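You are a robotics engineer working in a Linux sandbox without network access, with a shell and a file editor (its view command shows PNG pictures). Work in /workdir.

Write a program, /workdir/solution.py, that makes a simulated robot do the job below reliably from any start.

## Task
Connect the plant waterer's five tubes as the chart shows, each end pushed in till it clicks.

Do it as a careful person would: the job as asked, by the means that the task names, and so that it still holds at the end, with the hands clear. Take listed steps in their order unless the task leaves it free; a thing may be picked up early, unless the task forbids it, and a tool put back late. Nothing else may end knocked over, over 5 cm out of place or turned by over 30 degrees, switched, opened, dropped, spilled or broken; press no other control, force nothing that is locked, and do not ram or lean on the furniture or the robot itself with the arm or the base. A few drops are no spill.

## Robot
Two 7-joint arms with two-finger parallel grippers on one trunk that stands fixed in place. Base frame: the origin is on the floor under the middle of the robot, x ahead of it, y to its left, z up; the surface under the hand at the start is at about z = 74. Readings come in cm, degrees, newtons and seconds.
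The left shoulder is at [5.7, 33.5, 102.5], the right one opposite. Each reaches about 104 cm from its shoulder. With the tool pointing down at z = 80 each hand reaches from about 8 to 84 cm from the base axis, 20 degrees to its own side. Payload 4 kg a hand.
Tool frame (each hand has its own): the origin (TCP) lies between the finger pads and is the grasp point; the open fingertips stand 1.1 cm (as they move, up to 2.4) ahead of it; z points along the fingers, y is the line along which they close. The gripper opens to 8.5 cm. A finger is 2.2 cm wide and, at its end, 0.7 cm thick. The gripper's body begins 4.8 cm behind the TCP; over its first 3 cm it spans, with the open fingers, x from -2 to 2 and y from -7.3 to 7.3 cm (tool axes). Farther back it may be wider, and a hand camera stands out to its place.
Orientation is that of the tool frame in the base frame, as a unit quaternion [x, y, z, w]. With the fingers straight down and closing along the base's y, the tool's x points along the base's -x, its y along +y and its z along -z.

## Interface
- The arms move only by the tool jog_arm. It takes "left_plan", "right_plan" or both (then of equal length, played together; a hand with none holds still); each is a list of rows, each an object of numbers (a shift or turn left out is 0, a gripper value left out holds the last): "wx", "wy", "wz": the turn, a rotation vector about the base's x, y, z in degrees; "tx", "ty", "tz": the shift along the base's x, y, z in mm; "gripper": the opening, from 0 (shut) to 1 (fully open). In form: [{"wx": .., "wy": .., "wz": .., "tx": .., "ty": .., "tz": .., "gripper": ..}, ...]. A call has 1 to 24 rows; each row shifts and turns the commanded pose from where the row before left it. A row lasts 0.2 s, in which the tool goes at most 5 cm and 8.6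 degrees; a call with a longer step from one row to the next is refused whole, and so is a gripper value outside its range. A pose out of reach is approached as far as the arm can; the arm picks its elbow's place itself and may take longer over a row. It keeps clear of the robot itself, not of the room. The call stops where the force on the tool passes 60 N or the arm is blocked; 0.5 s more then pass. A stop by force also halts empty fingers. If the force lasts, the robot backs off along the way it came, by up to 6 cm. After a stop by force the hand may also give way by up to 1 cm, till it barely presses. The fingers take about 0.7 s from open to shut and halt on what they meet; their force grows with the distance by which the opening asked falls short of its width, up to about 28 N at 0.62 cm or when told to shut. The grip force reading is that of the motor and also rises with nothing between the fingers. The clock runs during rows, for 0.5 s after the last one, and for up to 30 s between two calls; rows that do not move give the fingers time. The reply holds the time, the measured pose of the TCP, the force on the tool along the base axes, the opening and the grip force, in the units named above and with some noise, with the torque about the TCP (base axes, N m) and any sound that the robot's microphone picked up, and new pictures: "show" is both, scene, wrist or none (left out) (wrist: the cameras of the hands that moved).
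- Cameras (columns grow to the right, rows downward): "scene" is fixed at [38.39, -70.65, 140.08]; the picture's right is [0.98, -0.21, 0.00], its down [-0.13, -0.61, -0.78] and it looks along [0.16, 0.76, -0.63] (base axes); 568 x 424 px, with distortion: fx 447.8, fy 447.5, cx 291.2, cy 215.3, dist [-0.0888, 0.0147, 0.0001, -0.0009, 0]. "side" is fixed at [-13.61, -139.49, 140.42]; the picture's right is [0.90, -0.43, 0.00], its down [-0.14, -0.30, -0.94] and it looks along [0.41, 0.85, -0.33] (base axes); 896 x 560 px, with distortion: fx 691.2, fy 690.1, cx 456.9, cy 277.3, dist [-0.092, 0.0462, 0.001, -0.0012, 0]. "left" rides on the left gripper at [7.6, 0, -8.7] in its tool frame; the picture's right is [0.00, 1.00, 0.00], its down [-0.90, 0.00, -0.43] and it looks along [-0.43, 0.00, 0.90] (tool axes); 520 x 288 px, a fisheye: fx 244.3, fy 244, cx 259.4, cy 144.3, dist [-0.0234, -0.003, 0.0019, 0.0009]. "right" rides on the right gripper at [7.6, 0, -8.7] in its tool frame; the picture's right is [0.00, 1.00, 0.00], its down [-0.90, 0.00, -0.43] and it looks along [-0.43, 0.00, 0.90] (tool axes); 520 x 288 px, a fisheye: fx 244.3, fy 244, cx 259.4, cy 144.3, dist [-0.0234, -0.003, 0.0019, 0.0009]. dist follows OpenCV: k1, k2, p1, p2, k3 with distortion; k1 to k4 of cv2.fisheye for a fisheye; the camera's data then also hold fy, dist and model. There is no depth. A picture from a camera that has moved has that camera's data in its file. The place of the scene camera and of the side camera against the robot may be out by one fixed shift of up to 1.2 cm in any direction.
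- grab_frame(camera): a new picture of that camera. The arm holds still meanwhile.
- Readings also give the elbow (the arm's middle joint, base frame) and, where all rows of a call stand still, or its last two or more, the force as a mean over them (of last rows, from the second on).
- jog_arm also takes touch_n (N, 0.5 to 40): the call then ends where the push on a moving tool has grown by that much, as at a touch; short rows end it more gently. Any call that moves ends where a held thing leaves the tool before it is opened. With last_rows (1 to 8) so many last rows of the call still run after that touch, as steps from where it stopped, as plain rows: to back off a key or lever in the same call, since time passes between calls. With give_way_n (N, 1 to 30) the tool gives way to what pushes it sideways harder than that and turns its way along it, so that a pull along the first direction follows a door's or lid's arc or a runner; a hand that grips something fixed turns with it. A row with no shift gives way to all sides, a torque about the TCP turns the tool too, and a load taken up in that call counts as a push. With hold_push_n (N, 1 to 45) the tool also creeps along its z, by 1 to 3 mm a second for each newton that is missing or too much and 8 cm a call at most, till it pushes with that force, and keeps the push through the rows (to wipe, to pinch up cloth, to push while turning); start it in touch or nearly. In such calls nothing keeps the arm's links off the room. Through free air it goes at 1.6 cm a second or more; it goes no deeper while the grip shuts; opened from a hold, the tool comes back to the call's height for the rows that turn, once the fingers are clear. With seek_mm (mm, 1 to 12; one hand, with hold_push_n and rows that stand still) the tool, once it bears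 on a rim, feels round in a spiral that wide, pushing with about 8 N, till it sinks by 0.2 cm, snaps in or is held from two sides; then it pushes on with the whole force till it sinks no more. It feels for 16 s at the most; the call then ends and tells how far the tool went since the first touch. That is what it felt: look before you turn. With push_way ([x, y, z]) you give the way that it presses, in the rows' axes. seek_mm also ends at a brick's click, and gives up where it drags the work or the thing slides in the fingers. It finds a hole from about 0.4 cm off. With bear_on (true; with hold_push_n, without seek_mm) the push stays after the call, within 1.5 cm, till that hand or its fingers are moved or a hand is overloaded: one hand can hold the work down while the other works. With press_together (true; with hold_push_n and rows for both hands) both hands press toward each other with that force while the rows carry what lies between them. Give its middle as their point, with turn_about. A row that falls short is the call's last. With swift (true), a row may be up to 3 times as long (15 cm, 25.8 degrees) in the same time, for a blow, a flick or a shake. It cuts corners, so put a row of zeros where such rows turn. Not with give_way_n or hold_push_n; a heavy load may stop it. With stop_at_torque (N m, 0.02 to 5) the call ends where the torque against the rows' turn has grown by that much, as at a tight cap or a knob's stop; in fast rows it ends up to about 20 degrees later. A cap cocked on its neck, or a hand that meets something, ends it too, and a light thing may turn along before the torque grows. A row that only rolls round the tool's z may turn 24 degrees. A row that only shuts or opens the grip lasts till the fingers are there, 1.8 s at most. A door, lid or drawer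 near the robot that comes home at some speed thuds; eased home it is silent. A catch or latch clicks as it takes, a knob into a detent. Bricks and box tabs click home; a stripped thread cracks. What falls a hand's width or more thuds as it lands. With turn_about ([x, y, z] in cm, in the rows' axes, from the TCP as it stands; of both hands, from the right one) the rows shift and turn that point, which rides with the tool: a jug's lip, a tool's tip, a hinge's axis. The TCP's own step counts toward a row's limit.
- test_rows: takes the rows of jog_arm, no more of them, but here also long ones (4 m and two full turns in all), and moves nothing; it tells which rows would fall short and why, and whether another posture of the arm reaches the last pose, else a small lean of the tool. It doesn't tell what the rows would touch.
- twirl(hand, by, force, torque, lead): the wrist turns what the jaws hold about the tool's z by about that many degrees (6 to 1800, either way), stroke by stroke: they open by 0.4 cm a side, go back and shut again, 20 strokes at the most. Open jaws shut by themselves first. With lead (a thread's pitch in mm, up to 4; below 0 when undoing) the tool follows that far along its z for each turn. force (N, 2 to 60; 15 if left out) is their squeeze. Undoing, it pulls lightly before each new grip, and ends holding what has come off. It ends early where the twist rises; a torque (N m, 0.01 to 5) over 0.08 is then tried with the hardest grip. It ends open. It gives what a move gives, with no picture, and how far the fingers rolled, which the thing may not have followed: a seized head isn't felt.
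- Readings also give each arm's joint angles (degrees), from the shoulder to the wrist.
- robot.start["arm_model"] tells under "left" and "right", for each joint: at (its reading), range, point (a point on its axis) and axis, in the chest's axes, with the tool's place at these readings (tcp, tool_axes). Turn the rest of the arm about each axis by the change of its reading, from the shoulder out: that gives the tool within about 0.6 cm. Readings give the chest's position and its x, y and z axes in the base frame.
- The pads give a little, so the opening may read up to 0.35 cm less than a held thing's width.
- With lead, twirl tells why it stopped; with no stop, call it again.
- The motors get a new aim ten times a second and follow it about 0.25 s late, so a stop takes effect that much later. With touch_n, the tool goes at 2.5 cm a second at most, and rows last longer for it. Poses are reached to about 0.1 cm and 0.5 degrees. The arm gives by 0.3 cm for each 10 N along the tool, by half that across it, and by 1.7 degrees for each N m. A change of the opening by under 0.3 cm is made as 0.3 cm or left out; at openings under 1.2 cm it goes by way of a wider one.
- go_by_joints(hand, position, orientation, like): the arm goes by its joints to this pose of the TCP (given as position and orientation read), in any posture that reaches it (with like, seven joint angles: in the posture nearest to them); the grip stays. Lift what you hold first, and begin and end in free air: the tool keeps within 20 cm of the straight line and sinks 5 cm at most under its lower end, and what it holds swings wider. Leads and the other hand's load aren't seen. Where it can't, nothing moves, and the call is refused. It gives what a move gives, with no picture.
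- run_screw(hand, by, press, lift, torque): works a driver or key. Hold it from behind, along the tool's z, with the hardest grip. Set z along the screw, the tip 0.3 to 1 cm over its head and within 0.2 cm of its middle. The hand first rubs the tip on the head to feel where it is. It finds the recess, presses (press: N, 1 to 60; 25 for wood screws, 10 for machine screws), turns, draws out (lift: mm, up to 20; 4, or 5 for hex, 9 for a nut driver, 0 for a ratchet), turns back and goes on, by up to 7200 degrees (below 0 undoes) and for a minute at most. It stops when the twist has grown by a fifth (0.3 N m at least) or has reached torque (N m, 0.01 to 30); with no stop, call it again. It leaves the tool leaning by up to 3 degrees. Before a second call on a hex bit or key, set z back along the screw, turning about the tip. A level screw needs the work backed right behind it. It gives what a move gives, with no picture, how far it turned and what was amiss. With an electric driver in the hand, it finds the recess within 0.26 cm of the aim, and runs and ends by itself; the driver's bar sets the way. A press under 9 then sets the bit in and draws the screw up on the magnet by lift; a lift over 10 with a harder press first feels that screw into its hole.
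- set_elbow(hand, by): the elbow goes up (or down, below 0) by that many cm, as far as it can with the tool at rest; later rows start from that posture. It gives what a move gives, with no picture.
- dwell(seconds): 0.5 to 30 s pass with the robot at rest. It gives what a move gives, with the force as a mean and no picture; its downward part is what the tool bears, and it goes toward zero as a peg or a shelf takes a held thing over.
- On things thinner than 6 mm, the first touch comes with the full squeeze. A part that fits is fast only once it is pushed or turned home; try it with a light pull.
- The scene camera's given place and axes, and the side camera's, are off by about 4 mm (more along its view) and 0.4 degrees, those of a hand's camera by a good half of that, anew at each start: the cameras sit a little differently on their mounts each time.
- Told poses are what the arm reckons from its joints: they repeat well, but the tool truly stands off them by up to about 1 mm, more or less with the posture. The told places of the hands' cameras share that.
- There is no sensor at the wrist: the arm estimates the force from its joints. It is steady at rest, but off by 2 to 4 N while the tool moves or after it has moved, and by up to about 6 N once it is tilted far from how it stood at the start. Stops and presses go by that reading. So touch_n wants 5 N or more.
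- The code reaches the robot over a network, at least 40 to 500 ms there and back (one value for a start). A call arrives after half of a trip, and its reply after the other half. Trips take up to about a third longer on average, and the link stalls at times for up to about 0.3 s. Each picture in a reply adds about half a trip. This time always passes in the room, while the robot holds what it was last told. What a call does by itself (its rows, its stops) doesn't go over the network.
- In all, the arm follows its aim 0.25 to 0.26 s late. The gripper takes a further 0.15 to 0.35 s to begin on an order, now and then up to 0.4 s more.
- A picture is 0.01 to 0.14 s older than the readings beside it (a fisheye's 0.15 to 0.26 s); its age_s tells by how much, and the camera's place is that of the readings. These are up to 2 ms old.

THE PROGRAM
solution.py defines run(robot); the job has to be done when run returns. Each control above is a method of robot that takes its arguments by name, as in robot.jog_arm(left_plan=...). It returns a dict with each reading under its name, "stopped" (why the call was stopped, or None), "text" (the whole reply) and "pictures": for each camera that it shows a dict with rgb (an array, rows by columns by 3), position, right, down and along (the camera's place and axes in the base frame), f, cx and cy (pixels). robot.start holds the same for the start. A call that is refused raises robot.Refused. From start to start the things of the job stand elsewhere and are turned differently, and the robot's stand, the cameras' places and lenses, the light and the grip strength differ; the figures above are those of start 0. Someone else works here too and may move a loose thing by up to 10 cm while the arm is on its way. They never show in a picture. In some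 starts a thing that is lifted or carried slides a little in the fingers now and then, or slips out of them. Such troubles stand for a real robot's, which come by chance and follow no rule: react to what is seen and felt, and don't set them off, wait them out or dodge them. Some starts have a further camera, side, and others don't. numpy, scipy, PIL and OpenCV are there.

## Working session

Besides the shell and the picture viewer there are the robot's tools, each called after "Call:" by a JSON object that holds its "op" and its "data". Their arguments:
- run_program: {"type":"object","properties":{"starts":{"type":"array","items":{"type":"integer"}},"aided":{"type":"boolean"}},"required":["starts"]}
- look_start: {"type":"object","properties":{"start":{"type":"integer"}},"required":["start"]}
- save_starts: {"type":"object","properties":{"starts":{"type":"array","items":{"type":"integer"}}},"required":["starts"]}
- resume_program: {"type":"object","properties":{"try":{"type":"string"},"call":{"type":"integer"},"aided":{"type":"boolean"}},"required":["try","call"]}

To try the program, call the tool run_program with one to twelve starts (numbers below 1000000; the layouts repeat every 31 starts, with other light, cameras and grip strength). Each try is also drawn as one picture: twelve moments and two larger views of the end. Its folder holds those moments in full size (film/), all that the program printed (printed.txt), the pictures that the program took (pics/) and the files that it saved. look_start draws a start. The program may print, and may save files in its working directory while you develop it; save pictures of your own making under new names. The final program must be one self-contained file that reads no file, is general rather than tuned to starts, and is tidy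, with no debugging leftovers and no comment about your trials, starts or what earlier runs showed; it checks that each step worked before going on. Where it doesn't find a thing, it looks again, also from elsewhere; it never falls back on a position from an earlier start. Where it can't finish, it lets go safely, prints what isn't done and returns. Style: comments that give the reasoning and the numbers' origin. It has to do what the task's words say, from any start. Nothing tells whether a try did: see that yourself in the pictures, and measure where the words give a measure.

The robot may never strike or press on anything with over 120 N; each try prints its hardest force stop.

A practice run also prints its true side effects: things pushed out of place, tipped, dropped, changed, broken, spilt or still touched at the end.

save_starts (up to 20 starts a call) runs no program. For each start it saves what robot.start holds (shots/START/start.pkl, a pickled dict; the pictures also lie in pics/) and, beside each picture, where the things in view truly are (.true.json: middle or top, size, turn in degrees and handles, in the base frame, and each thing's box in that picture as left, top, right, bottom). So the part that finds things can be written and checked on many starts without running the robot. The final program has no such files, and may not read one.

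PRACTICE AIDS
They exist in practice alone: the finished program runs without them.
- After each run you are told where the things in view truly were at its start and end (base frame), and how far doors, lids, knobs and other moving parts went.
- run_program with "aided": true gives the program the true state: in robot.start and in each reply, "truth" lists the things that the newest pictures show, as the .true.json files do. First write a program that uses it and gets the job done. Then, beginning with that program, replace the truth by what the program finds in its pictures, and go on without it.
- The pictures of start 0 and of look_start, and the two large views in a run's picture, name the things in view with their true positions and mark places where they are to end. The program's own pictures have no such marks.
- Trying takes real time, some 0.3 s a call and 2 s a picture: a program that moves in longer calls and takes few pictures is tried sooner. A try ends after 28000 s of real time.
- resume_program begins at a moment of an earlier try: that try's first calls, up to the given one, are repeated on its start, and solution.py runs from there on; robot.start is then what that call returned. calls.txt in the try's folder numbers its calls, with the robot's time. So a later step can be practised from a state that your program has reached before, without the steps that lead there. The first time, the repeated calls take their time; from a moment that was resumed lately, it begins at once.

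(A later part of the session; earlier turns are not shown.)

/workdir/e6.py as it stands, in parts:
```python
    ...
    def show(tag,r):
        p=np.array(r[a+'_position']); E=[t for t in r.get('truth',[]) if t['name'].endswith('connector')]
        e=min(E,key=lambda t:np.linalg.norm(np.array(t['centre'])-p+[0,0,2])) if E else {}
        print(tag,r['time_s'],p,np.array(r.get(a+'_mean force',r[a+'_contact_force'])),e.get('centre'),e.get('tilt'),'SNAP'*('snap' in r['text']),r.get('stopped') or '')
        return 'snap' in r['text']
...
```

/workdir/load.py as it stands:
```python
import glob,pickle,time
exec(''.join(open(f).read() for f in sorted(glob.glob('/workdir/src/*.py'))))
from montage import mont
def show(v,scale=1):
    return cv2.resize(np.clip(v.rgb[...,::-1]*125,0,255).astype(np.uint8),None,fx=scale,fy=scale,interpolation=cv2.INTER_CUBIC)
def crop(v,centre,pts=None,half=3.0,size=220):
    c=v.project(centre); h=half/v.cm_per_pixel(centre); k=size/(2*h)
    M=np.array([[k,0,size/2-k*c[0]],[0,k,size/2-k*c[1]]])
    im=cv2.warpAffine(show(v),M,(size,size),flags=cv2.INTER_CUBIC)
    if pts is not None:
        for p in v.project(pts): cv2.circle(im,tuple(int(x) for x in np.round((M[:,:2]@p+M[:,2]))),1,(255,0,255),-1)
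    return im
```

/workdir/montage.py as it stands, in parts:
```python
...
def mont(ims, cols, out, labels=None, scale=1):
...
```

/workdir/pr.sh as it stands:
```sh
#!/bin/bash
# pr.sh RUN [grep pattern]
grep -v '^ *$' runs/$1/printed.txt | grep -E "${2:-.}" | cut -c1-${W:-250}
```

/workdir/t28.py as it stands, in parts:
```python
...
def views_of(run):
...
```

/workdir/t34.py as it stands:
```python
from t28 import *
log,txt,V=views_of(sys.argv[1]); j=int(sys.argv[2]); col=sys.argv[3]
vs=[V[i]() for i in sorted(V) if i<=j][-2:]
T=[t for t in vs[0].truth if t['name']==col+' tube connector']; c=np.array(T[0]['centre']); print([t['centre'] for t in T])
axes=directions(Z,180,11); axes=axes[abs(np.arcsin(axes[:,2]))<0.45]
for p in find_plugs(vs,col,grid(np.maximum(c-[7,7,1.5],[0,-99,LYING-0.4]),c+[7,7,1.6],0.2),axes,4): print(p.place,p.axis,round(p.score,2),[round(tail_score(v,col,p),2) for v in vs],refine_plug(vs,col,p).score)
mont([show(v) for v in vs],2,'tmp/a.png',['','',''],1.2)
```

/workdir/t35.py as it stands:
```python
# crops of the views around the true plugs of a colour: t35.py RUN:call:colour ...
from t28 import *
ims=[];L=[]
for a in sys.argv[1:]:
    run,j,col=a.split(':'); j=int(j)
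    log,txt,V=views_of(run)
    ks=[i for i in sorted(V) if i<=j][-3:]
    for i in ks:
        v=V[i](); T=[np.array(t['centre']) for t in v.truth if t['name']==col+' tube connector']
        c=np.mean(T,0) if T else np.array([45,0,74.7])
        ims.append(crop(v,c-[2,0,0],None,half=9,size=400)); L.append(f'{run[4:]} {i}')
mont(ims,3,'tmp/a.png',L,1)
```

View /workdir/tmp/a.png

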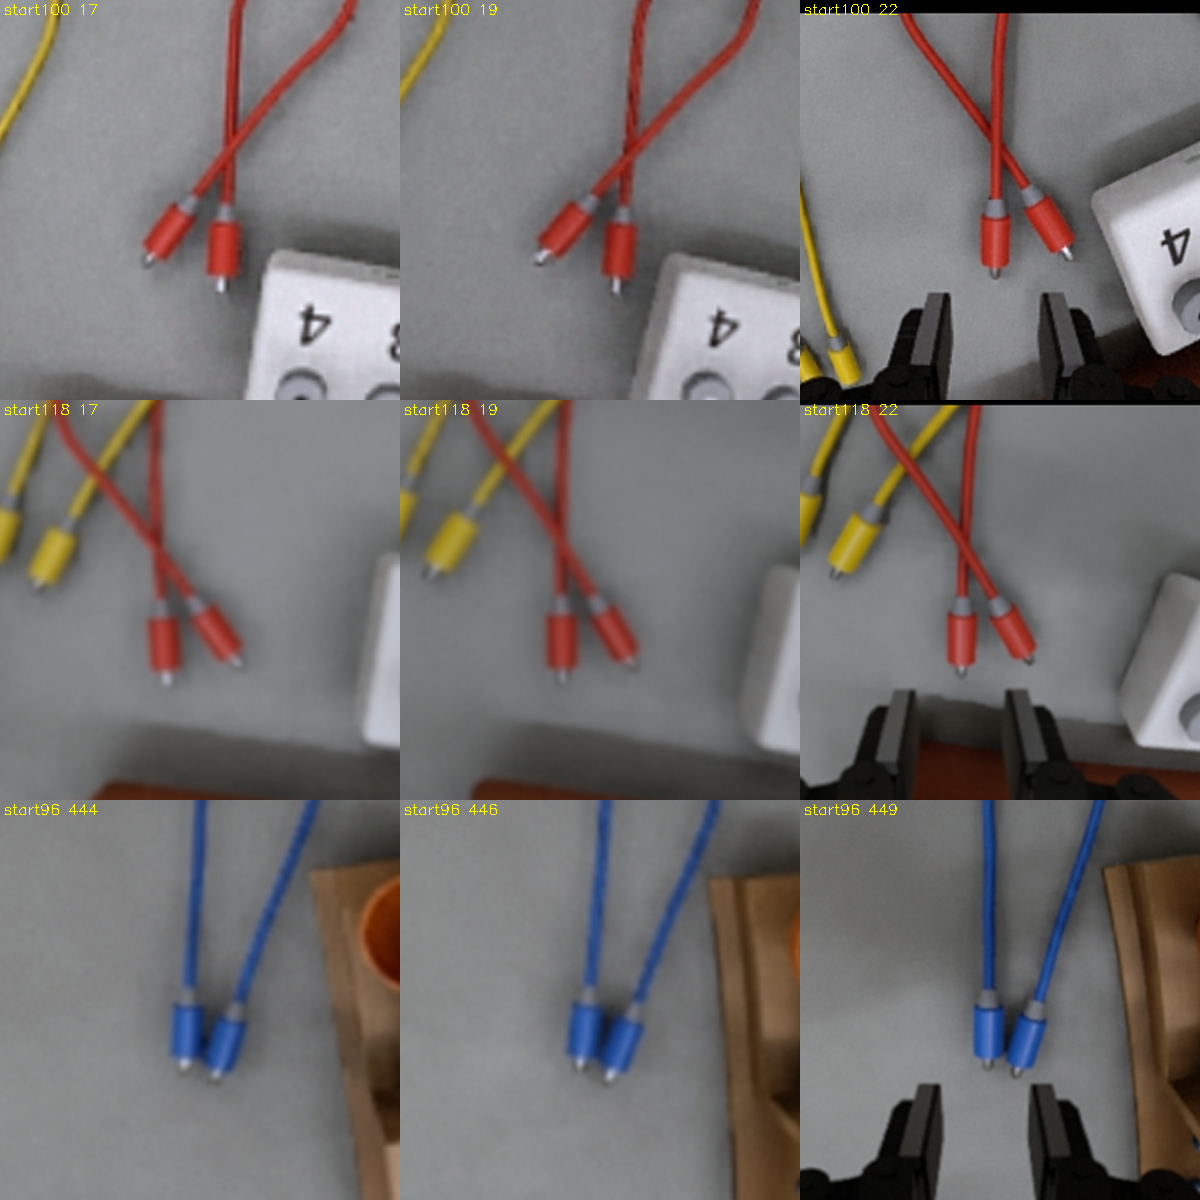

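```bash
cd /workdir && W=250 ./pr.sh 017_start98 | sed -n '/DONE blue/,$p' | grep -v '^green tube\|stopped:' | head -22; echo =====; W=250 ./pr.sh 017_start112 | grep -E 'found|grasps|near|picked|MISHAP' | sed 's/ l \[.*//' | head -44
```

```text
[326 674s] DONE blue
[334 688s] found {'green': (array([47.4 , 14.34]), 1.0, 0.56), 'black': (array([46.05, 23.64]), 0.88, 0.6)}
[339 693s] grasps [(array([47., 14.]), 90, 2.8), (array([47., 14.]), 55, 3.9), (array([47., 14.]), 45, 4.0), (array([47., 18.]), 90, 0.9), (array([47., 18.]), 55, 1.7), (array([47., 18.]), 45, 1.9)]
[342 704s] near 90 [47.27 18.02 74.7 ] [47.33 18.05 74.7 ] [1.   0.07 0.01] 1.0 true [47.5 18.1 74.7]
[343 708s] MISHAP the left hand met something l [47.37 17.95 77.72] F[-2.   1.2  0.1] w2.75 q[ -9  51 -46 104  47  48 115] | r [ 41.99 -26.97 114.02] F[0.1 1.1 0.7] w8.47 q[ -62   19  -77   84    0   86 -105]
[349 718s] found {'green': (array([47.4 , 14.19]), 1.0, 0.15), 'black': (array([46.05, 23.34]), 0.86, 0.36)}
[354 724s] grasps [(array([47., 18.]), 90, 2.9), (array([47., 18.]), 55, 1.6), (array([47., 18.]), 45, 1.9), (array([47., 14.]), 90, 2.8), (array([47., 14.]), 55, 3.8), (array([47., 14.]), 45, 3.9)]
[358 746s] near 55 [47.23 18.04 74.71] [47.3  18.09 74.69] [1.   0.07 0.03] 1.0 true [47.5 18.1 74.7]
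[359 751s] MISHAP the left hand met something l [45.96 17.98 77.95] F[-1.2  2.6  1.5] w2.75 q[   1   51  -49  135  113   58 -144] | r [ 42.01 -27.   114.01] F[0.1 1.3 0.9] w8.47 q[ -62   19  -75   84   -1   86 -104]
[366 770s] found {'green': (array([47.4 , 14.19]), 1.0, 0.41), 'black': (array([45.9 , 23.34]), 0.92, 0.51)}
[371 775s] grasps [(array([47., 18.]), 90, 2.9), (array([47., 18.]), 55, 3.7), (array([47., 18.]), 45, 2.0), (array([47., 14.]), 90, 2.8), (array([47., 14.]), 55, 3.9), (array([47., 14.]), 45, 4.0)]
[374 786s] near 90 [47.34 14.22 74.71] [47.41 14.24 74.73] [ 0.99  0.15 -0.01] 1.0 true [47.6 14.3 74.7]
[375 789s] MISHAP the left hand met something l [47.49 14.23 80.76] F[-0.7  3.1  2.8] w2.75 q[ -5  48 -47 101  42  52 112] | r [ 41.99 -26.97 114.04] F[0.9 2.  1. ] w8.47 q[ -62   18  -74   84   -2   86 -103]
[381 798s] found {'green': (array([47.4 , 14.19]), 1.0, 0.33), 'black': (array([46.05, 23.34]), 0.87, 0.38)}
[386 803s] grasps [(array([47., 18.]), 90, 2.9), (array([47., 18.]), 55, 3.7), (array([47., 18.]), 45, 1.9), (array([47., 14.]), 90, 4.7), (array([47., 14.]), 55, 3.9), (array([47., 14.]), 45, 3.9)]
[389 814s] near 90 [47.26 18.04 74.7 ] [47.31 18.04 74.72] [ 1.    0.08 -0.02] 1.0 true [47.5 18.1 74.7]
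[390 818s] MISHAP the left hand met something l [47.4  17.87 77.75] F[-2.   1.3  4. ] w2.75 q[ -8  50 -44 104  44  48 118] | r [ 41.97 -27.01 113.98] F[-0.3  0.6  0. ] w8.47 q[ -61   18  -73   84   -3   86 -102]
[396 827s] found {'green': (array([47.25, 14.19]), 1.0, 0.19), 'black': (array([46.05, 23.79]), 0.82, 0.4)}
[401 832s] grasps [(array([47., 14.]), 90, 4.8), (array([47., 14.]), 55, 4.0), (array([47., 14.]), 45, 4.0), (array([47., 18.]), 90, 4.9), (array([47., 18.]), 55, 3.7), (array([47., 18.]), 45, 2.0)]
[405 854s] near 55 [47.29 18.05 74.7 ] [47.37 18.09 74.68] [1.   0.07 0.04] 1.0 true [47.5 18.1 74.7]
[406 859s] MISHAP the left hand met something l [45.76 18.06 77.93] F[-0.4  1.2  1.9] w2.75 q[   1   52  -49  137  116   62 -147] | r [ 41.98 -27.   114.01] F[1.3 2.1 0.9] w8.47 q[ -61   17  -72   84   -4   86 -102]
[413 878s] found {'green': (array([47.4 , 14.19]), 1.0, 0.46), 'black': (array([45.9 , 19.74]), 0.9, 0.56)}
=====
[14 28s] found {'red': (array([ 30.  , -10.35]), 1.0, 0.0), 'yellow': (array([ 34.65, -20.25]), 1.0, 0.0)}
[19 33s] grasps [(array([ 32., -14.]), 90, 0.1), (array([ 32., -14.]), 55, 0.6), (array([ 32., -14.]), 45, 0.8), (array([ 30., -10.]), 90, 0.1), (array([ 30., -10.]), 55, 0.6), (array([ 30., -10.]), 45, 0.8)]
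[22 43s] near 90 [ 32.09 -13.93  74.7 ] [ 32.06 -13.89  74.72] [ 0.84  0.55 -0.07] 1.0 true [ 32.2 -13.7  74.7]
[24 48s] picked r [ 32.17 -13.85  76.74] F[-0.19 -0.83 -0.58] w1.39 q[ -1  49 -54 125  60  43 118] [0. 0. 2.] [-0.17  0.02  2.03]
[94 176s] grasps []
[94 176s] MISHAP no plug lies there within reach
[108 207s] grasps []
[108 207s] MISHAP no plug lies there within reach
[122 238s] grasps [(array([48.,  8.]), 90, 2.4), (array([48.,  8.]), 55, 3.0), (array([48.,  8.]), 45, 3.4)]
[125 245s] near 90 [48.21  8.22 80.67] [48.21  8.31 80.74] [0.11 0.99 0.12] 0.6 true [32.9 24.6 74.7]
[127 250s] picked
[127 250s] MISHAP the left hand has no hold of the plug
[143 286s] grasps []
[143 286s] MISHAP no plug lies there within reach
[151 303s] found {'black': (array([47.3 , -5.23]), 0.66, 0.0)}
[156 310s] grasps []
[156 310s] MISHAP no plug lies there within reach
[168 339s] found {'green': (array([42.5 , 19.57]), 0.95, 0.71), 'blue': (array([40.4 , 37.27]), 0.98, 0.02), 'black': (array([32.9 , 24.52]), 0.99, 0.55)}
[174 358s] grasps [(array([41., 37.]), 90, 6.0), (array([41., 37.]), 55, 4.1), (array([41., 37.]), 45, 2.2), (array([42., 33.]), 90, 0.4), (array([42., 33.]), 55, 0.7), (array([42., 33.]), 45, 0.9)]
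[177 367s] near 90 [42.48 33.31 74.69] [42.43 33.36 74.71] [ 0.91  0.4  -0.02] 1.0 true [42.4 33.5 74.7]
[179 373s] picked
[246 512s] found {'green': (array([42.62, 19.51]), 0.96, 0.43), 'black': (array([34.22, 28.66]), 1.0, 0.43)}
[253 550s] grasps [(array([45., 23.]), 90, 1.0), (array([45., 23.]), 55, 0.6), (array([45., 23.]), 45, 0.8), (array([43., 20.]), 90, 0.0), (array([43., 20.]), 55, 0.7), (array([43., 20.]), 45, 0.9)]
[256 560s] near 90 [42.53 19.68 74.69] [42.56 19.74 74.7 ] [ 0.81 -0.59 -0.04] 1.0 true [42.6 19.8 74.7]
[258 565s] picked
[327 700s] grasps []
[327 700s] MISHAP no plug lies there within reach
[341 734s] grasps []
[341 734s] MISHAP no plug lies there within reach
[355 766s] grasps []
[355 766s] MISHAP no plug lies there within reach
[369 801s] grasps []
[369 801s] MISHAP no plug lies there within reach
[377 819s] found {'black': (array([47.52, -4.37]), 0.67, 0.0)}
[382 826s] grasps []
[382 826s] MISHAP no plug lies there within reach
[396 860s] MISHAP no loose plug is in sight
[410 901s] MISHAP no loose plug is in sight
[423 942s] MISHAP no loose plug is in sight
[437 984s] MISHAP no loose plug is in sight
[451 1027s] MISHAP no loose plug is in sight
[465 1067s] MISHAP no loose plug is in sight
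[479 1109s] MISHAP no loose plug is in sight
[493 1151s] MISHAP no loose plug is in sight
```

```bash
cd /workdir && python3 t35.py 017_start98:342:green 017_start112:94:yellow 017_start101:310:black; python3 t34.py 017_start101 310 black | head; python3 t35.py 017_start98:342:green 017_start112:94:yellow 017_start101:310:black
```

```text
[[45.2, 21.6, 74.7], [44.7, 17.3, 74.7]]
[51.2 14.8 75.7] [-0.27  0.88  0.38] 0.52 [0.22, 0.22] 0.734375
```

View /workdir/tmp/a.png

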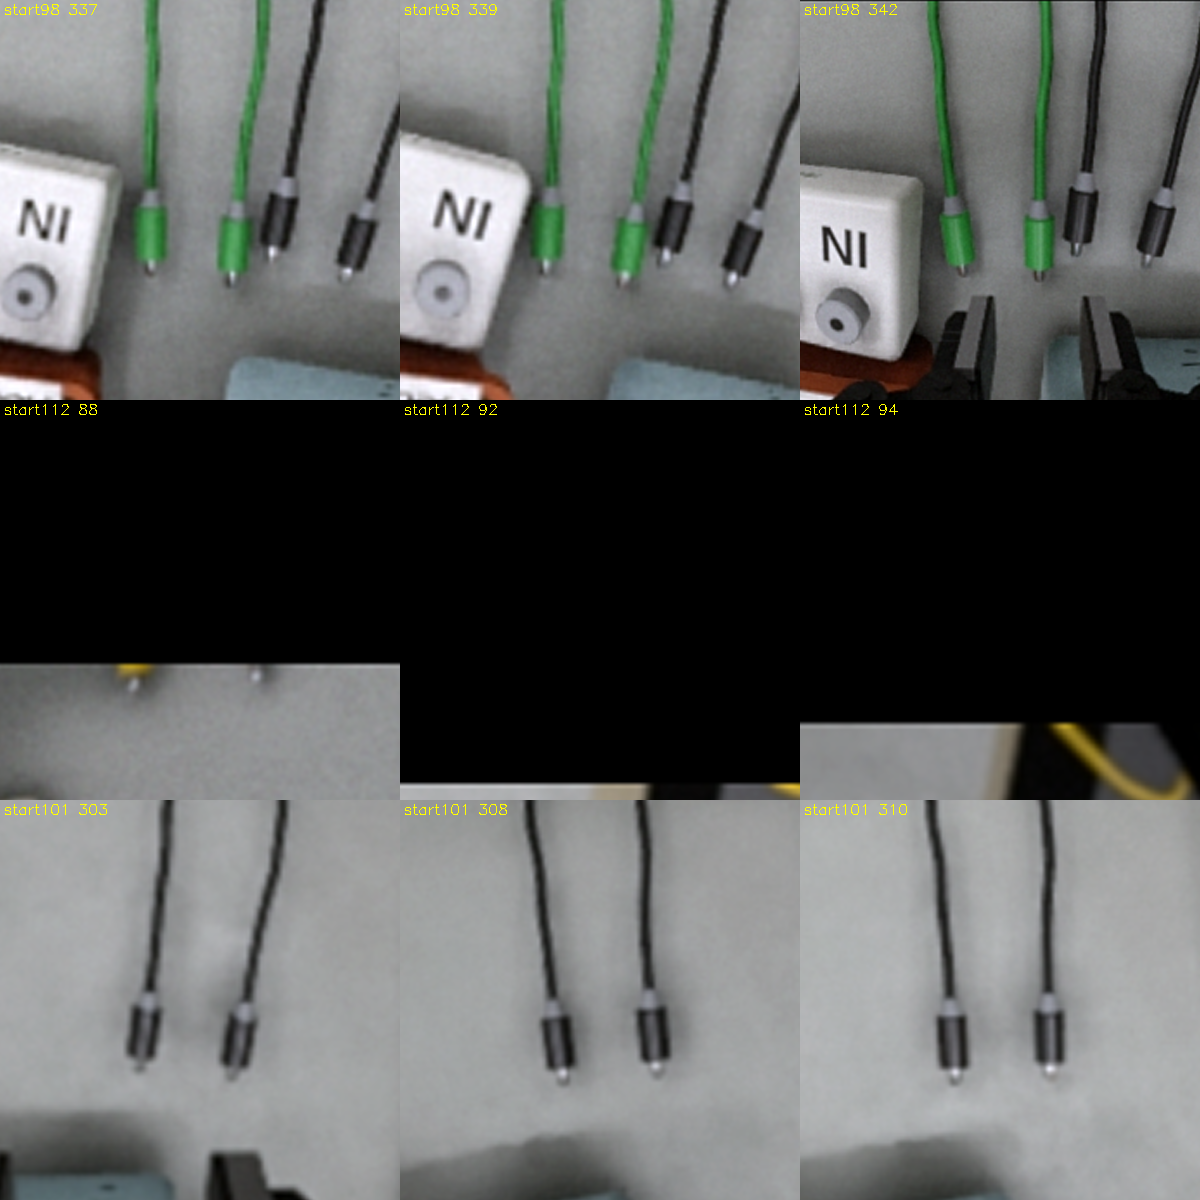

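View /workdir/runs/017_start112/film.png

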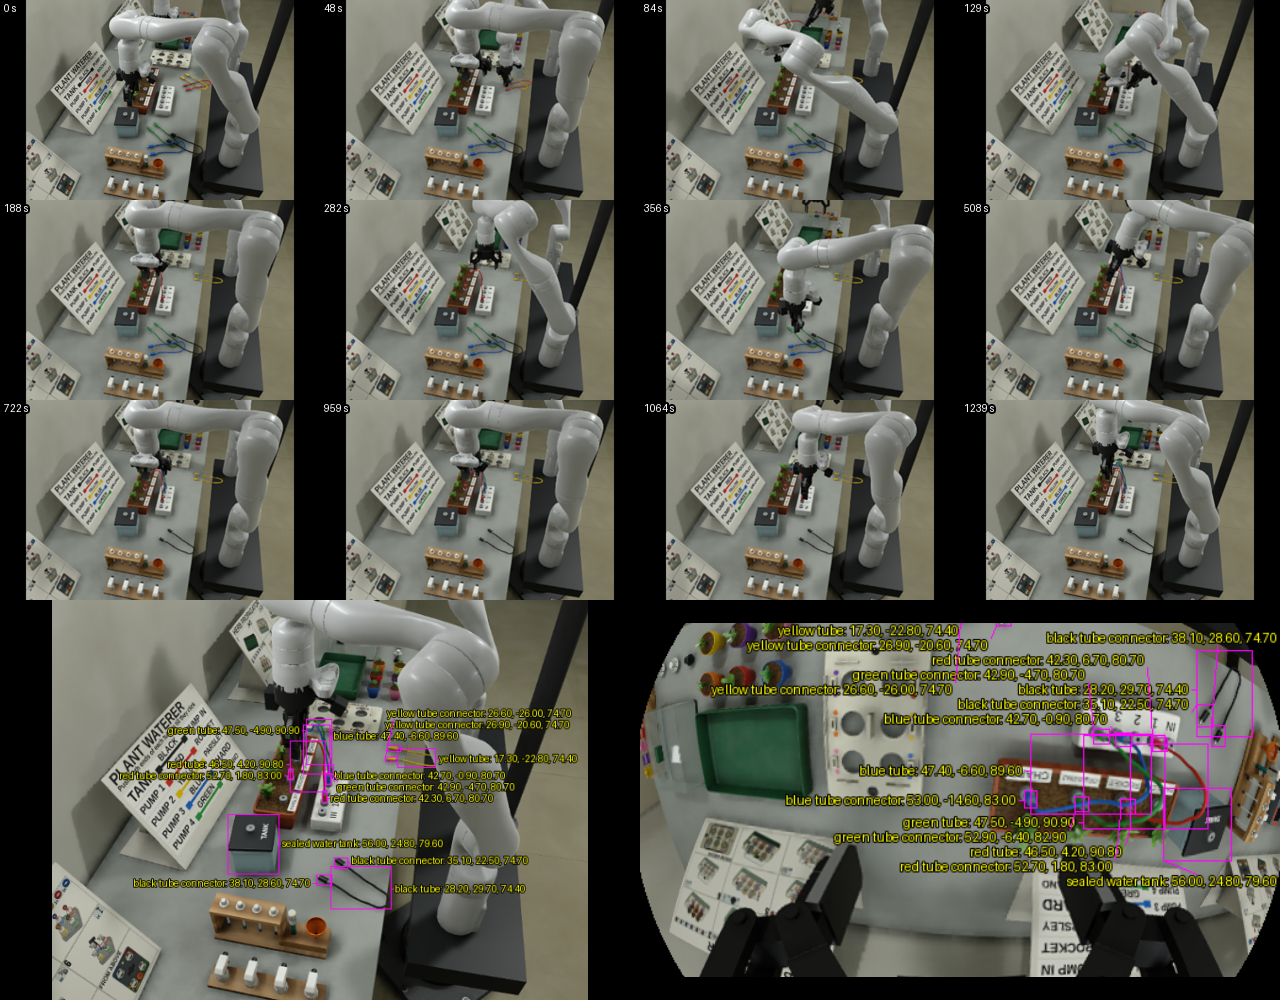

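```bash
cd /workdir && python3 - <<'EOF'
from t28 import *
log,txt,V=views_of('017_start112')
ks=[i for i in sorted(V) if i in (13,14,17,19,22) or 80<=i<=88 or 311<=i<=321]
print(ks)
mont([show(V[i]()) for i in ks[:9]],3,'tmp/b.png',[str(i) for i in ks[:9]],0.9)
EOF
```

```text
[14, 17, 19, 22, 86, 88, 319, 321]
```

View /workdir/tmp/b.png

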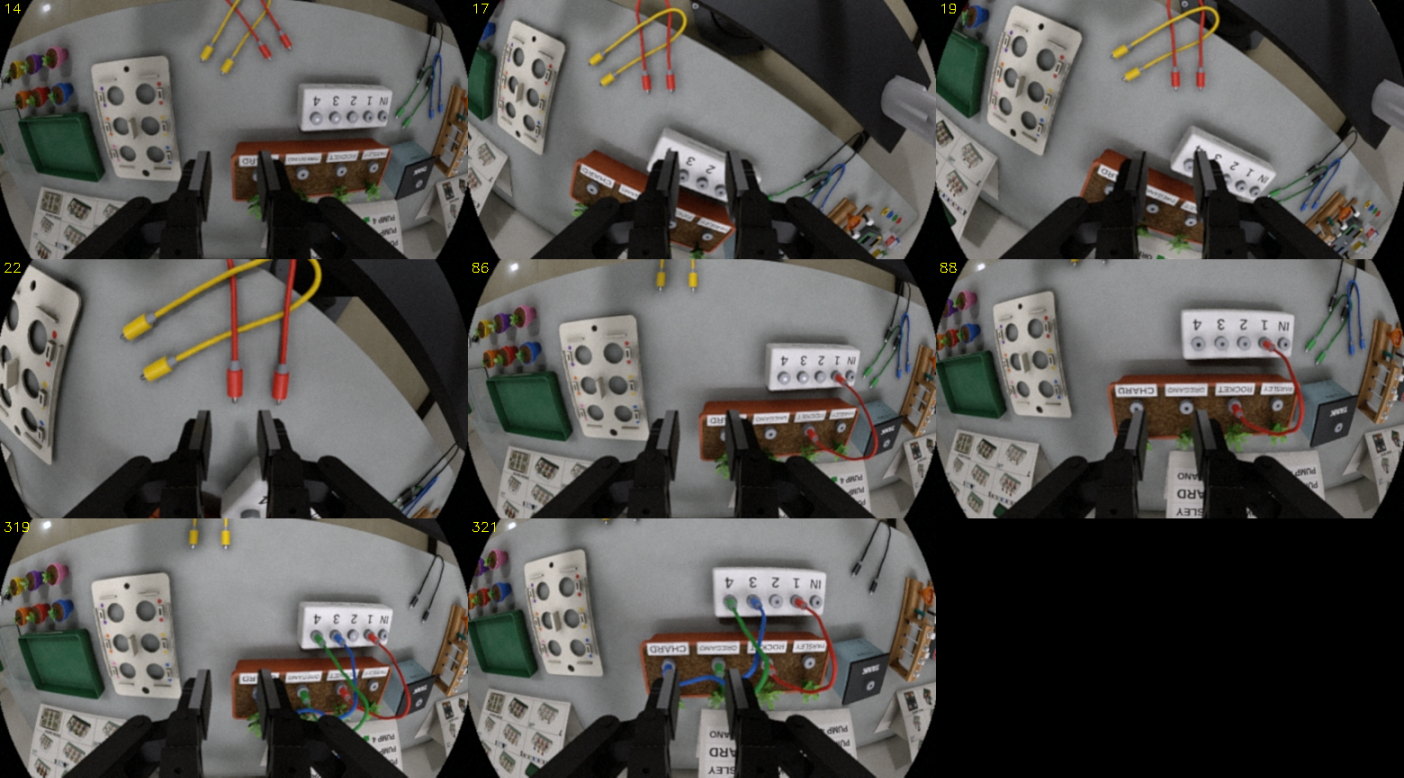

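```bash
cd /workdir && W=240 ./pr.sh 017_start96 | sed -n '/DONE yellow/,/DONE black/p' | grep -v '^green tube\|stopped:\|^black tube\|grasps\|viewed\|recheck' | cut -c1-215 | head -70
```

```text
[148 278s] DONE yellow
   [153 299.9] NEW neck brush [51.2 40.5 79.8]
[155 301s] found {'green': (array([40.76, 10.05]), 1.0, 0.0), 'blue': (array([49.46, 30.3 ]), 0.85, 0.57), 'black': (array([44.81, 24.9 ]), 1.0, 0.02)}
[164 331s] near 90 [40.67 10.09 74.7 ] [40.7  10.1  74.71] [ 0.95 -0.3  -0.04] 1.0 true [41.  10.1 74.7]
[166 336s] picked l [40.74 10.09 76.73] F[ 0.57  1.54 -0.27] w1.4 q[  3  50 -46 109  50  45 119] [0. 0. 2.] [-0.34 -0.01  2.02]
[175 361s] hanging [ 50.    0.  102.5] 1.0 [ 49.76  -4.45 101.74] [-0.33 -0.07 -0.94] 1.0 true [ 49.6  -4.4 101.9]
[179 369s] close [ 49.71  -4.53 101.83] [-0.33 -0.06 -0.94] 0.98 true [-0.11  0.13  0.07]
[183 374s] took r [ 50.25  -5.43 103.56] F[-1.13 -3.    0.53] w1.4 q[ -15   46  -58   71    2   77 -130] [ 0.2  -0.    2.05] true [0.04 0.   2.03]
[184 377s] swap l [ 39.91  -1.46 107.5 ] F[ 1.2  2.7 -0.3] w1.4 q[ 12  27 -73  94  57  79 -93] | r [ 49.77  -9.86 117.51] F[ 0.4  0.7 -1. ] w1.4 q[  12   34  -45   43   27  112 -144] [0.04 0.04 2.12]
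[192 395s] hanging [ 51.38  -2.38 102.5 ] 0.99 [ 47.74  -1.99 101.79] [-0.03 -0.29 -0.96] 0.94 true [ 47.7  -1.9 101.9]
[196 402s] close [ 47.65  -1.98 101.86] [-0.01 -0.29 -0.96] 0.95 true [0.05 0.08 0.04]
[200 407s] took l [ 46.72  -1.43 103.54] F[ 1.17  2.29 -0.24] w1.4 q[ -5  27 -73 109  70  48  77] [0.21 0.   1.93] true [0.16 0.   1.99]
[202 410s] over l [ 46.77  -9.69 106.77] F[ 0.3  2.  -2.3] w1.4 q[ 26  44 -65  59  54  92 104] | r [ 61.06 -16.32 103.93] F[-0.7 -0.5  2.6] w1.4 q[ -32   38  -57   82    4   53 -126] [0.1  0.01 2.01] [0.01 0.02 2.11
[212 419s] port [50.31 -9.69 79.6 ] [50.48 -9.74 79.49] 0.84 slide -0.13
[212 419s] port [ 62.4  -13.05  81.8 ] [ 62.35 -13.1   81.62] 0.9 slide -0.17
[215 426s] hover l [49.54 -9.78 83.78] F[ 0.8  2.6 -0.7] w1.4 q[ 31  55 -48  93  87  66  63] | r [ 62.   -13.99  86.02] F[-0.5 -0.3  0.7] w1.4 q[ -25   52  -48   94   10   28 -124] [ 0.09 -0.03  1.98] [0.03 0.04 2.0
[216 429s] pushed left (0, 0) [ 0.06  0.06 -0.11] [-0.1  5.7  1.2] 1.4 0 [ 0.07 -0.    2.02]
[218 433s] pushed left (0.3, 0) [-0.21 -0.09 -0.11] [ 0.9  3.6 -1.9] 1.4 0 [0.03 0.03 1.93]
[220 437s] pushed left (-0.3, 0) [ 0.21  0.09 -0.56] [ 1.2  2.5 -1.1] 1.4 0 [ 0.06 -0.05  1.97]
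[222 440s] pushed left (0, 0.25) [ 0.19  0.08 -0.55] [ 1.5  3.4 -1.5] 1.4 0 [ 0.08 -0.02  1.97]
[224 444s] pushed left (0, -0.25) [ 0.14  0.08 -0.61] [ 3.3  0.7 -1.4] 1.4 0 [0.06 0.04 1.9 ]
[226 448s] pushed left (0.55, 0) [-0.57  0.06 -0.59] [ 1.9  1.6 -0.8] 1.4 0 [ 0.08 -0.01  1.91]
[228 451s] pushed left (-0.55, 0) [ 0.32 -0.02 -0.54] [-2.   1.  -0.4] 1.4 0 [ 0.04 -0.04  1.89]
[228 451s] MISHAP the plug didn't click l [49.84 -9.76 82.86] F[-2.   1.  -0.4] w1.4 q[ 33  54 -44  94  87  62  62] | r [ 62.   -14.01  86.07] F[ 1.4 -1.6  2.1] w1.4 q[ -25   52  -48   94   10   29 -124]
[230 456s] swap l [ 39.85  -1.34 107.42] F[ 0.8  2.  -0.6] w1.4 q[ 14  26 -67  90  49  78  93] | r [ 49.8   -9.83 117.47] F[-0.2 -0.5 -2.4] w1.4 q[  14   33  -38   43   22  111 -142] [0.08 0.07 2.08]
[238 467s] hanging [ 51.38  -2.38 102.5 ] 0.98 [ 47.23  -2.05 101.89] [-0.05 -0.29 -0.96] 0.97 true [ 47.4  -2.  101.8]
[242 474s] close [ 47.27  -2.07 101.89] [-0.03 -0.29 -0.96] 0.95 true [ 0.13  0.07 -0.09]
[246 479s] took l [ 46.32  -1.49 103.57] F[ 0.83  2.41 -0.58] w1.4 q[ -6  27 -74 108  69  48  78] [0.15 0.   1.96] true [ 0.07 -0.01  2.08]
[248 482s] over l [ 46.9   -9.75 106.76] F[ 1.2  2.4 -1. ] w1.4 q[ 26  45 -65  59  55  92 104] | r [ 61.02 -16.38 103.89] F[0.1 0.4 1.2] w1.4 q[ -30   36  -52   82   -2   53 -122] [0.05 0.06 2.12] [0.01 0.08 2.18]
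[258 491s] port [50.48 -9.74 79.6 ] [50.59 -9.8  79.5 ] 0.81 slide -0.1
[258 491s] port [ 62.35 -13.1   81.8 ] [ 62.32 -13.16  81.67] 0.87 slide -0.14
[261 496s] hover l [49.58 -9.83 83.8 ] F[ 1.5  2.1 -0.4] w1.4 q[ 31  55 -48  93  87  66  63] | r [ 61.98 -14.13  86.14] F[-0.9  1.4  2. ] w1.4 q[ -24   51  -46   94    6   28 -120] [0.12 0.03 2.12] [0.02 0.03 2.12]
[262 498s] pushed left (0, 0) [ 0.19  0.03 -0.17] [ 1.9  4.2 -0.3] 1.4 0 [-0.01 -0.03  1.99]
[264 502s] pushed left (0.3, 0) [-0.45 -0.14 -0.14] [1.3 3.2 0.4] 1.4 0 [ 0.01 -0.05  2.01]
[266 506s] pushed left (-0.3, 0) [ 0.32  0.08 -0.36] [1.7 4.1 1.2] 1.4 0 [0.03 0.01 1.97]
[268 510s] pushed left (0, 0.25) [ 0.29  0.08 -0.48] [ 2.3  3.5 -0.2] 1.4 0 [-0.02 -0.06  1.98]
[270 513s] pushed left (0, -0.25) [ 0.18  0.08 -0.49] [ 3.2  0.3 -1.2] 1.4 0 [-0.02  0.01  1.98]
[272 517s] pushed left (0.55, 0) [-0.32  0.05 -0.55] [ 1.7  3.  -0.7] 1.4 0 [-0.07 -0.05  1.94]
[274 521s] pushed left (-0.55, 0) [ 0.89 -0.01 -0.59] [3.3 2.3 1.2] 1.4 0 [-0.21  0.01  1.87]
[274 521s] MISHAP the plug didn't click l [50.45 -9.81 82.8 ] F[3.3 2.3 1.2] w1.4 q[ 33  55 -44  93  87  62  62] | r [ 61.99 -14.14  86.13] F[0.5 0.  1. ] w1.4 q[ -24   51  -46   94    6   28 -120]
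[276 526s] swap l [ 39.82  -1.42 107.52] F[ 1.3  2.1 -1.2] w1.4 q[ 14  26 -67  89  50  79  92] | r [ 49.81  -9.87 117.46] F[ 0.9  0.9 -2.1] w1.4 q[  15   32  -35   43   21  111 -140] [0.04 0.08 2.06]
[283 535s] hanging [ 51.38  -2.38 102.5 ] 0.91 [ 47.19  -2.29 102.2 ] [ 0.01 -0.32 -0.95] 0.94 true [ 47.6  -2.1 101.8]
[287 542s] close [ 47.54  -2.21 101.87] [ 0.01 -0.3  -0.95] 0.78 true [ 0.06  0.11 -0.07]
[291 548s] took l [ 46.51  -1.62 103.51] F[1.34 3.15 0.18] w1.4 q[  0  21 -63 110  67  40  77] [0.17 0.   1.97] true [0.11 0.02 2.03]
[293 550s] over l [ 47.02  -9.82 106.8 ] F[-0.2  2.2 -0.5] w1.4 q[ 28  43 -59  58  50  91 106] | r [ 61.05 -16.48 103.9 ] F[ 1.1  0.2 -0.2] w1.4 q[ -28   34  -48   83   -5   53 -120] [0.07 0.02 2.15] [-0.06  0.03  2
[303 559s] port [50.59 -9.8  79.6 ] [50.47 -9.9  79.5 ] 0.79 slide -0.12
[303 559s] port [ 62.32 -13.16  81.8 ] [ 62.32 -13.15  81.65] 0.94 slide -0.12
[306 564s] hover l [49.42 -9.89 83.8 ] F[ 0.4  3.  -0.6] w1.4 q[ 34  52 -42  94  85  61  62] | r [ 61.97 -14.12  86.11] F[0.1 0.1 2.4] w1.4 q[ -23   50  -43   94    0   28 -116] [0.12 0.   2.01] [0.01 0.02 2.09]
[307 568s] pushed left (0, 0) [ 0.01  0.07 -0.95] [-0.3  4.2 -1.1] 1.4 1 [0.1  0.03 2.08]
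[309 573s] pushed right (0, 0) [-0.04  0.01 -1.02] [-1.3 -1.4  1.8] 1.4 1 [0.07 0.05 2.12]
[310 574s] DONE green
[317 586s] found {'blue': (array([49.32, 30.39]), 0.86, 0.63), 'black': (array([44.82, 24.99]), 0.99, 0.0)}
   [320 602.5] NEW mini funnel [46.2 40.5 78. ]
[327 617s] near 90 [44.5  19.91 74.69] [44.46 19.97 74.66] [ 0.97 -0.26  0.01] 0.99 true [44.7 20.  74.7]
[329 623s] picked l [44.39 20.08 76.65] F[0.45 2.19 0.9 ] w1.36 q[ -9  45 -40 117  55  34 125] [-0.  0.  2.] [-0.2   0.01  1.97]
[339 645s] hanging [ 52.    4.  102.5] 0.54 [46.71  8.93 99.93] [ 0.21  0.34 -0.92] 0.34 true [ 50.4   5.4 111.6]
[343 654s] close [47.05  8.95 99.85] [ 0.14  0.37 -0.92] 0.28 true [ 3.35 -3.55 11.75]
[343 654s] MISHAP the hanging plug has moved l [ 51.21  13.16 121.28] F[ 0.1  1.8 -1. ] w1.36 q[-29  32 -72  60   8  89  51] | r [ 40.32  10.02 106.56] F[ 2.6 -0.1  1.3] w8.5 q[ 32  22 -52 108  81  58  49]
[348 661s] hanging [ 52.    4.  102.5] 0.72 [41.2  -1.32 98.91] [ 0.43  0.76 -0.49] 0.42 true [ 50.4   5.3 111.6]
[349 667s] MISHAP the right hand fell short l [ 51.21  13.16 121.28] F[0.2 2.4 0.4] w1.36 q[-29  32 -72  60   8  89  51] | r [ 36.59  -5.08 102.67] F[3.4 0.1 2.1] w8.5 q[  5  25 -86 145 104  75  -1]
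[356 677s] hanging [ 52.    4.  102.5] 0.73 [41.36 -1.34 98.6 ] [ 0.42  0.76 -0.49] 0.45 true [ 50.4   5.3 111.6]
[357 683s] MISHAP the right hand fell short l [ 51.22  13.17 121.28] F[0.5 2.1 1. ] w1.36 q[-29  32 -72  60   8  89  51] | r [ 36.76  -5.23 102.61] F[2.1 1.3 0.5] w8.5 q[  8  12 -70 145 108  57  -4]
[370 730s] found {'blue': (array([49.32, 30.39]), 0.86, 0.67), 'black': (array([42.42, 14.19]), 0.98, 0.0)}
[379 757s] near 90 [42.66 14.63 74.69] [42.69 14.61 74.68] [-0.88 -0.47 -0.04] 1.0 true [42.6 14.4 74.7]
[381 762s] picked l [42.65 14.63 76.71] F[ 0.59  1.04 -0.15] w1.4 q[  2  45 -36 113  45  37 -97] [-0. -0.  2.] [0.01 0.04 2.01]
[390 781s] hanging [ 52.    4.  102.5] 1.0 [ 47.8    3.41 103.01] [-0.14  0.31 -0.94] 0.97 true [ 47.7   3.5 103.1]
[394 789s] close [ 47.72   3.41 103.07] [-0.14  0.31 -0.94] 0.98 true [-0.02  0.09  0.03]
[398 794s] took r [ 46.96   2.7  104.83] F[0.98 0.48 3.11] w1.4 q[ -5  25 -68 101  50  45  96] [0.15 0.   1.96] true [0.18 0.04 2.  ]
[399 797s] swap l [ 46.73   5.07 107.44] F[1.1 2.1 1.4] w1.4 q[-29  44 -90  89  30  64  28] | r [ 39.6   -5.77 117.49] F[ 0.3  0.2 -3.1] w1.4 q[  4  31 -70  58  28 109 113] [0.11 0.06 2.  ]
[406 809s] hanging [ 47.15  -6.4  102.5 ] 1.0 [ 46.9   -2.92 102.66] [-0.3  -0.06 -0.95] 0.84 true [ 47.   -2.9 102.7]
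```

```bash
cd /workdir && W=240 ./pr.sh 017_start121 | sed -n '7,26p' | grep -v '^red tube\|grasps'; python3 - <<'EOF'
from t28 import *
log,txt,V=views_of('017_start121')
ks=[i for i in sorted(V) if i in (22,30,32)]
ims=[show(V[i]()) for i in ks]
for i in (26,27,30,32,40,50,60):
    print(i,[(t['name'],t['centre']) for t in log[i][2].get('truth',[]) if t['name'].startswith('red')])
log,txt,V=views_of('017_start107')
for i in (93,94,95,96,97,100,120,150): print(i,[(t['name'],t['centre'],t.get('tilt')) for t in log[i][2].get('truth',[]) if t['name'].startswith(('pot','yellow'))], log[i][2].get('right_position'))
ks2=[i for i in sorted(V) if 86<=i<=96]
ims+=[show(V[i]()) for i in ks2]
mont(ims,3,'tmp/b.png',[str(i) for i in ks+ks2],0.9)
EOF
```

```text
[9 10s] trough 0.82 [ 62.9 -11.7  81.2] 0.0
[9 10s] tank 0.63 [63.4 18.6 84.6] -3.0
[13 27s] found {'red': (array([ 43.8, -19.5]), 1.0, 0.08), 'yellow': (array([ 45.6, -31.5]), 1.0, 0.0)}
[21 43s] near 90 [ 43.65 -19.59  74.71] [ 43.67 -19.57  74.73] [0.93 0.35 0.09] 1.0 true [ 43.9 -19.5  74.9]
[23 48s] picked r [ 43.55 -19.62  76.76] F[-0.38  0.07 -1.34] w1.41 q[-14  50 -51 118  63  42 122] [-0.  0.  2.] [-0.27 -0.01  1.88]
[32 73s] viewed l [ 45.54  10.73 112.44] F[ 0.1 -2.5 -1. ] w8.51 q[ -42   27  -75   88   -4   66 -118] | r [ 40.81  -0.33 121.31] F[-0.2  1.7 -1.8] w1.41 q[ 10  23 -78  72  52  95 -75] [-0.08  0.    1.93]
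[32 73s] MISHAP the hanging plug isn't in sight l [ 45.54  10.73 112.44] F[ 0.1 -2.5 -1. ] w8.51 q[ -42   27  -75   88   -4   66 -118] | r [ 40.81  -0.33 121.31] F[-0.2  1.7 -1.8] w1.41 q[ 10  23 -78  72  52  95 -75]
[37 80s] viewed l [ 45.61  10.65 112.51] F[ 1.9 -1.  -0.6] w8.51 q[ -42   27  -75   88   -4   66 -118] | r [ 40.82  -0.34 121.3 ] F[-0.4  1.1 -2. ] w1.41 q[ 10  23 -78  72  52  95 -75] [-0.08 -0.01  1.91]
[37 80s] MISHAP the hanging plug isn't in sight l [ 45.61  10.65 112.51] F[ 1.9 -1.  -0.6] w8.51 q[ -42   27  -75   88   -4   66 -118] | r [ 40.82  -0.34 121.3 ] F[-0.4  1.1 -2. ] w1.41 q[ 10  23 -78  72  52  95 -75]
[42 86s] viewed l [ 45.62  10.65 112.55] F[ 1.2 -1.8 -0.9] w8.51 q[ -42   27  -75   88   -4   66 -118] | r [ 40.8   -0.33 121.3 ] F[ 0.   0.8 -1.3] w1.41 q[ 10  23 -78  72  52  95 -75] [-0.15 -0.    1.87]
[42 86s] MISHAP the hanging plug isn't in sight l [ 45.62  10.65 112.55] F[ 1.2 -1.8 -0.9] w8.51 q[ -42   27  -75   88   -4   66 -118] | r [ 40.8   -0.33 121.3 ] F[ 0.   0.8 -1.3] w1.41 q[ 10  23 -78  72  52  95 -75]
[52 127s] found {'red': (array([ 44.1 , -25.05]), 0.93, 0.12), 'yellow': (array([ 44.1 , -35.85]), 1.0, 0.0)}
   [54 139.1] NEW pot holder [ 56.  -49.   75.8]
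[61 153s] near 90 [ 44.94 -22.27  74.69] [ 44.86 -22.34  74.66] [-0.79  0.59  0.14] 0.96 true [ 44.9 -22.4  74.7]
[63 159s] picked r [ 44.84 -22.38  76.7 ] F[-0.81  0.34 -1.05] w1.41 q[ -6  43 -32 115  42  34 -90] [-0.  0.  2.] [ 0.11 -0.07  2.  ]
26 [('red tube', [50.0, -1.4, 123.3]), ('red tube connector', [41.7, -0.3, 119.6]), ('red tube connector', [42.4, 2.3, 120.0])]
27 [('red tube', [50.0, -1.4, 123.3]), ('red tube connector', [41.7, -0.3, 119.6]), ('red tube connector', [42.4, 2.3, 120.0])]
30 [('red tube', [50.0, -1.4, 123.3]), ('red tube connector', [41.7, -0.3, 119.6]), ('red tube connector', [42.4, 2.3, 120.0])]
32 [('red tube', [50.0, -1.4, 123.3]), ('red tube connector', [41.7, -0.3, 119.6]), ('red tube connector', [42.4, 2.3, 120.0])]
40 [('red tube', [49.9, -1.4, 123.3]), ('red tube connector', [41.6, -0.3, 119.6]), ('red tube connector', [42.3, 2.3, 120.0])]
50 [('red tube', [53.0, -26.6, 74.5]), ('red tube connector', [44.1, -24.9, 74.9]), ('red tube connector', [44.9, -22.4, 74.7])]
60 [('red tube', [53.0, -26.6, 74.5]), ('red tube connector', [44.1, -24.9, 74.9]), ('red tube connector', [44.9, -22.4, 74.7])]
93 [('yellow tube', [41.9, -39.8, 74.4], None), ('yellow tube connector', [49.0, -33.1, 74.7], 90), ('yellow tube connector', [51.2, -36.9, 74.7], 90), ('pot holder', [56.0, -49.0, 75.8], 0)] [48.8, -33.23, 76.72]
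94 [('yellow tube', [41.9, -39.8, 74.4], None), ('yellow tube connector', [49.0, -33.2, 74.7], 90), ('yellow tube connector', [51.2, -36.9, 74.7], 90), ('pot holder', [56.0, -49.0, 75.8], 0)] [48.81, -33.23, 76.75]
95 [('yellow tube', [43.7, -35.1, 88.4], None), ('yellow tube connector', [49.0, -33.1, 101.0], 90), ('yellow tube connector', [50.4, -36.6, 75.0], 70), ('pot holder', [58.0, -46.9, 76.8], 5)] [48.84, -33.19, 103.04]
96 [('yellow tube', [38.1, -24.0, 105.9], None), ('yellow tube connector', [46.2, -20.5, 117.0], 96), ('yellow tube connector', [40.8, -26.9, 90.8], 19)] [46.0, -20.94, 118.99]
97 [('yellow tube', [38.3, -24.2, 106.0], None), ('yellow tube connector', [46.3, -20.7, 117.0], 95), ('yellow tube connector', [41.0, -27.3, 90.9], 19)] [46.1, -21.04, 118.99]
100 [('yellow tube', [51.9, 0.6, 113.0], None), ('yellow tube connector', [41.7, -0.3, 119.5], 60), ('yellow tube connector', [50.6, 4.5, 98.7], 19)] [40.78, -0.31, 121.34]
120 [('yellow tube', [48.6, 0.1, 113.0], None), ('yellow tube connector', [45.7, 1.1, 99.5], 15), ('yellow tube connector', [49.7, 10.2, 115.6], 38)] [40.95, -2.56, 112.51]
150 [('yellow tube', [58.1, -4.6, 90.3], None), ('yellow tube connector', [51.4, -7.1, 80.8], 4), ('yellow tube connector', [62.9, 1.7, 82.9], 1)] [46.88, -6.42, 103.94]
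```

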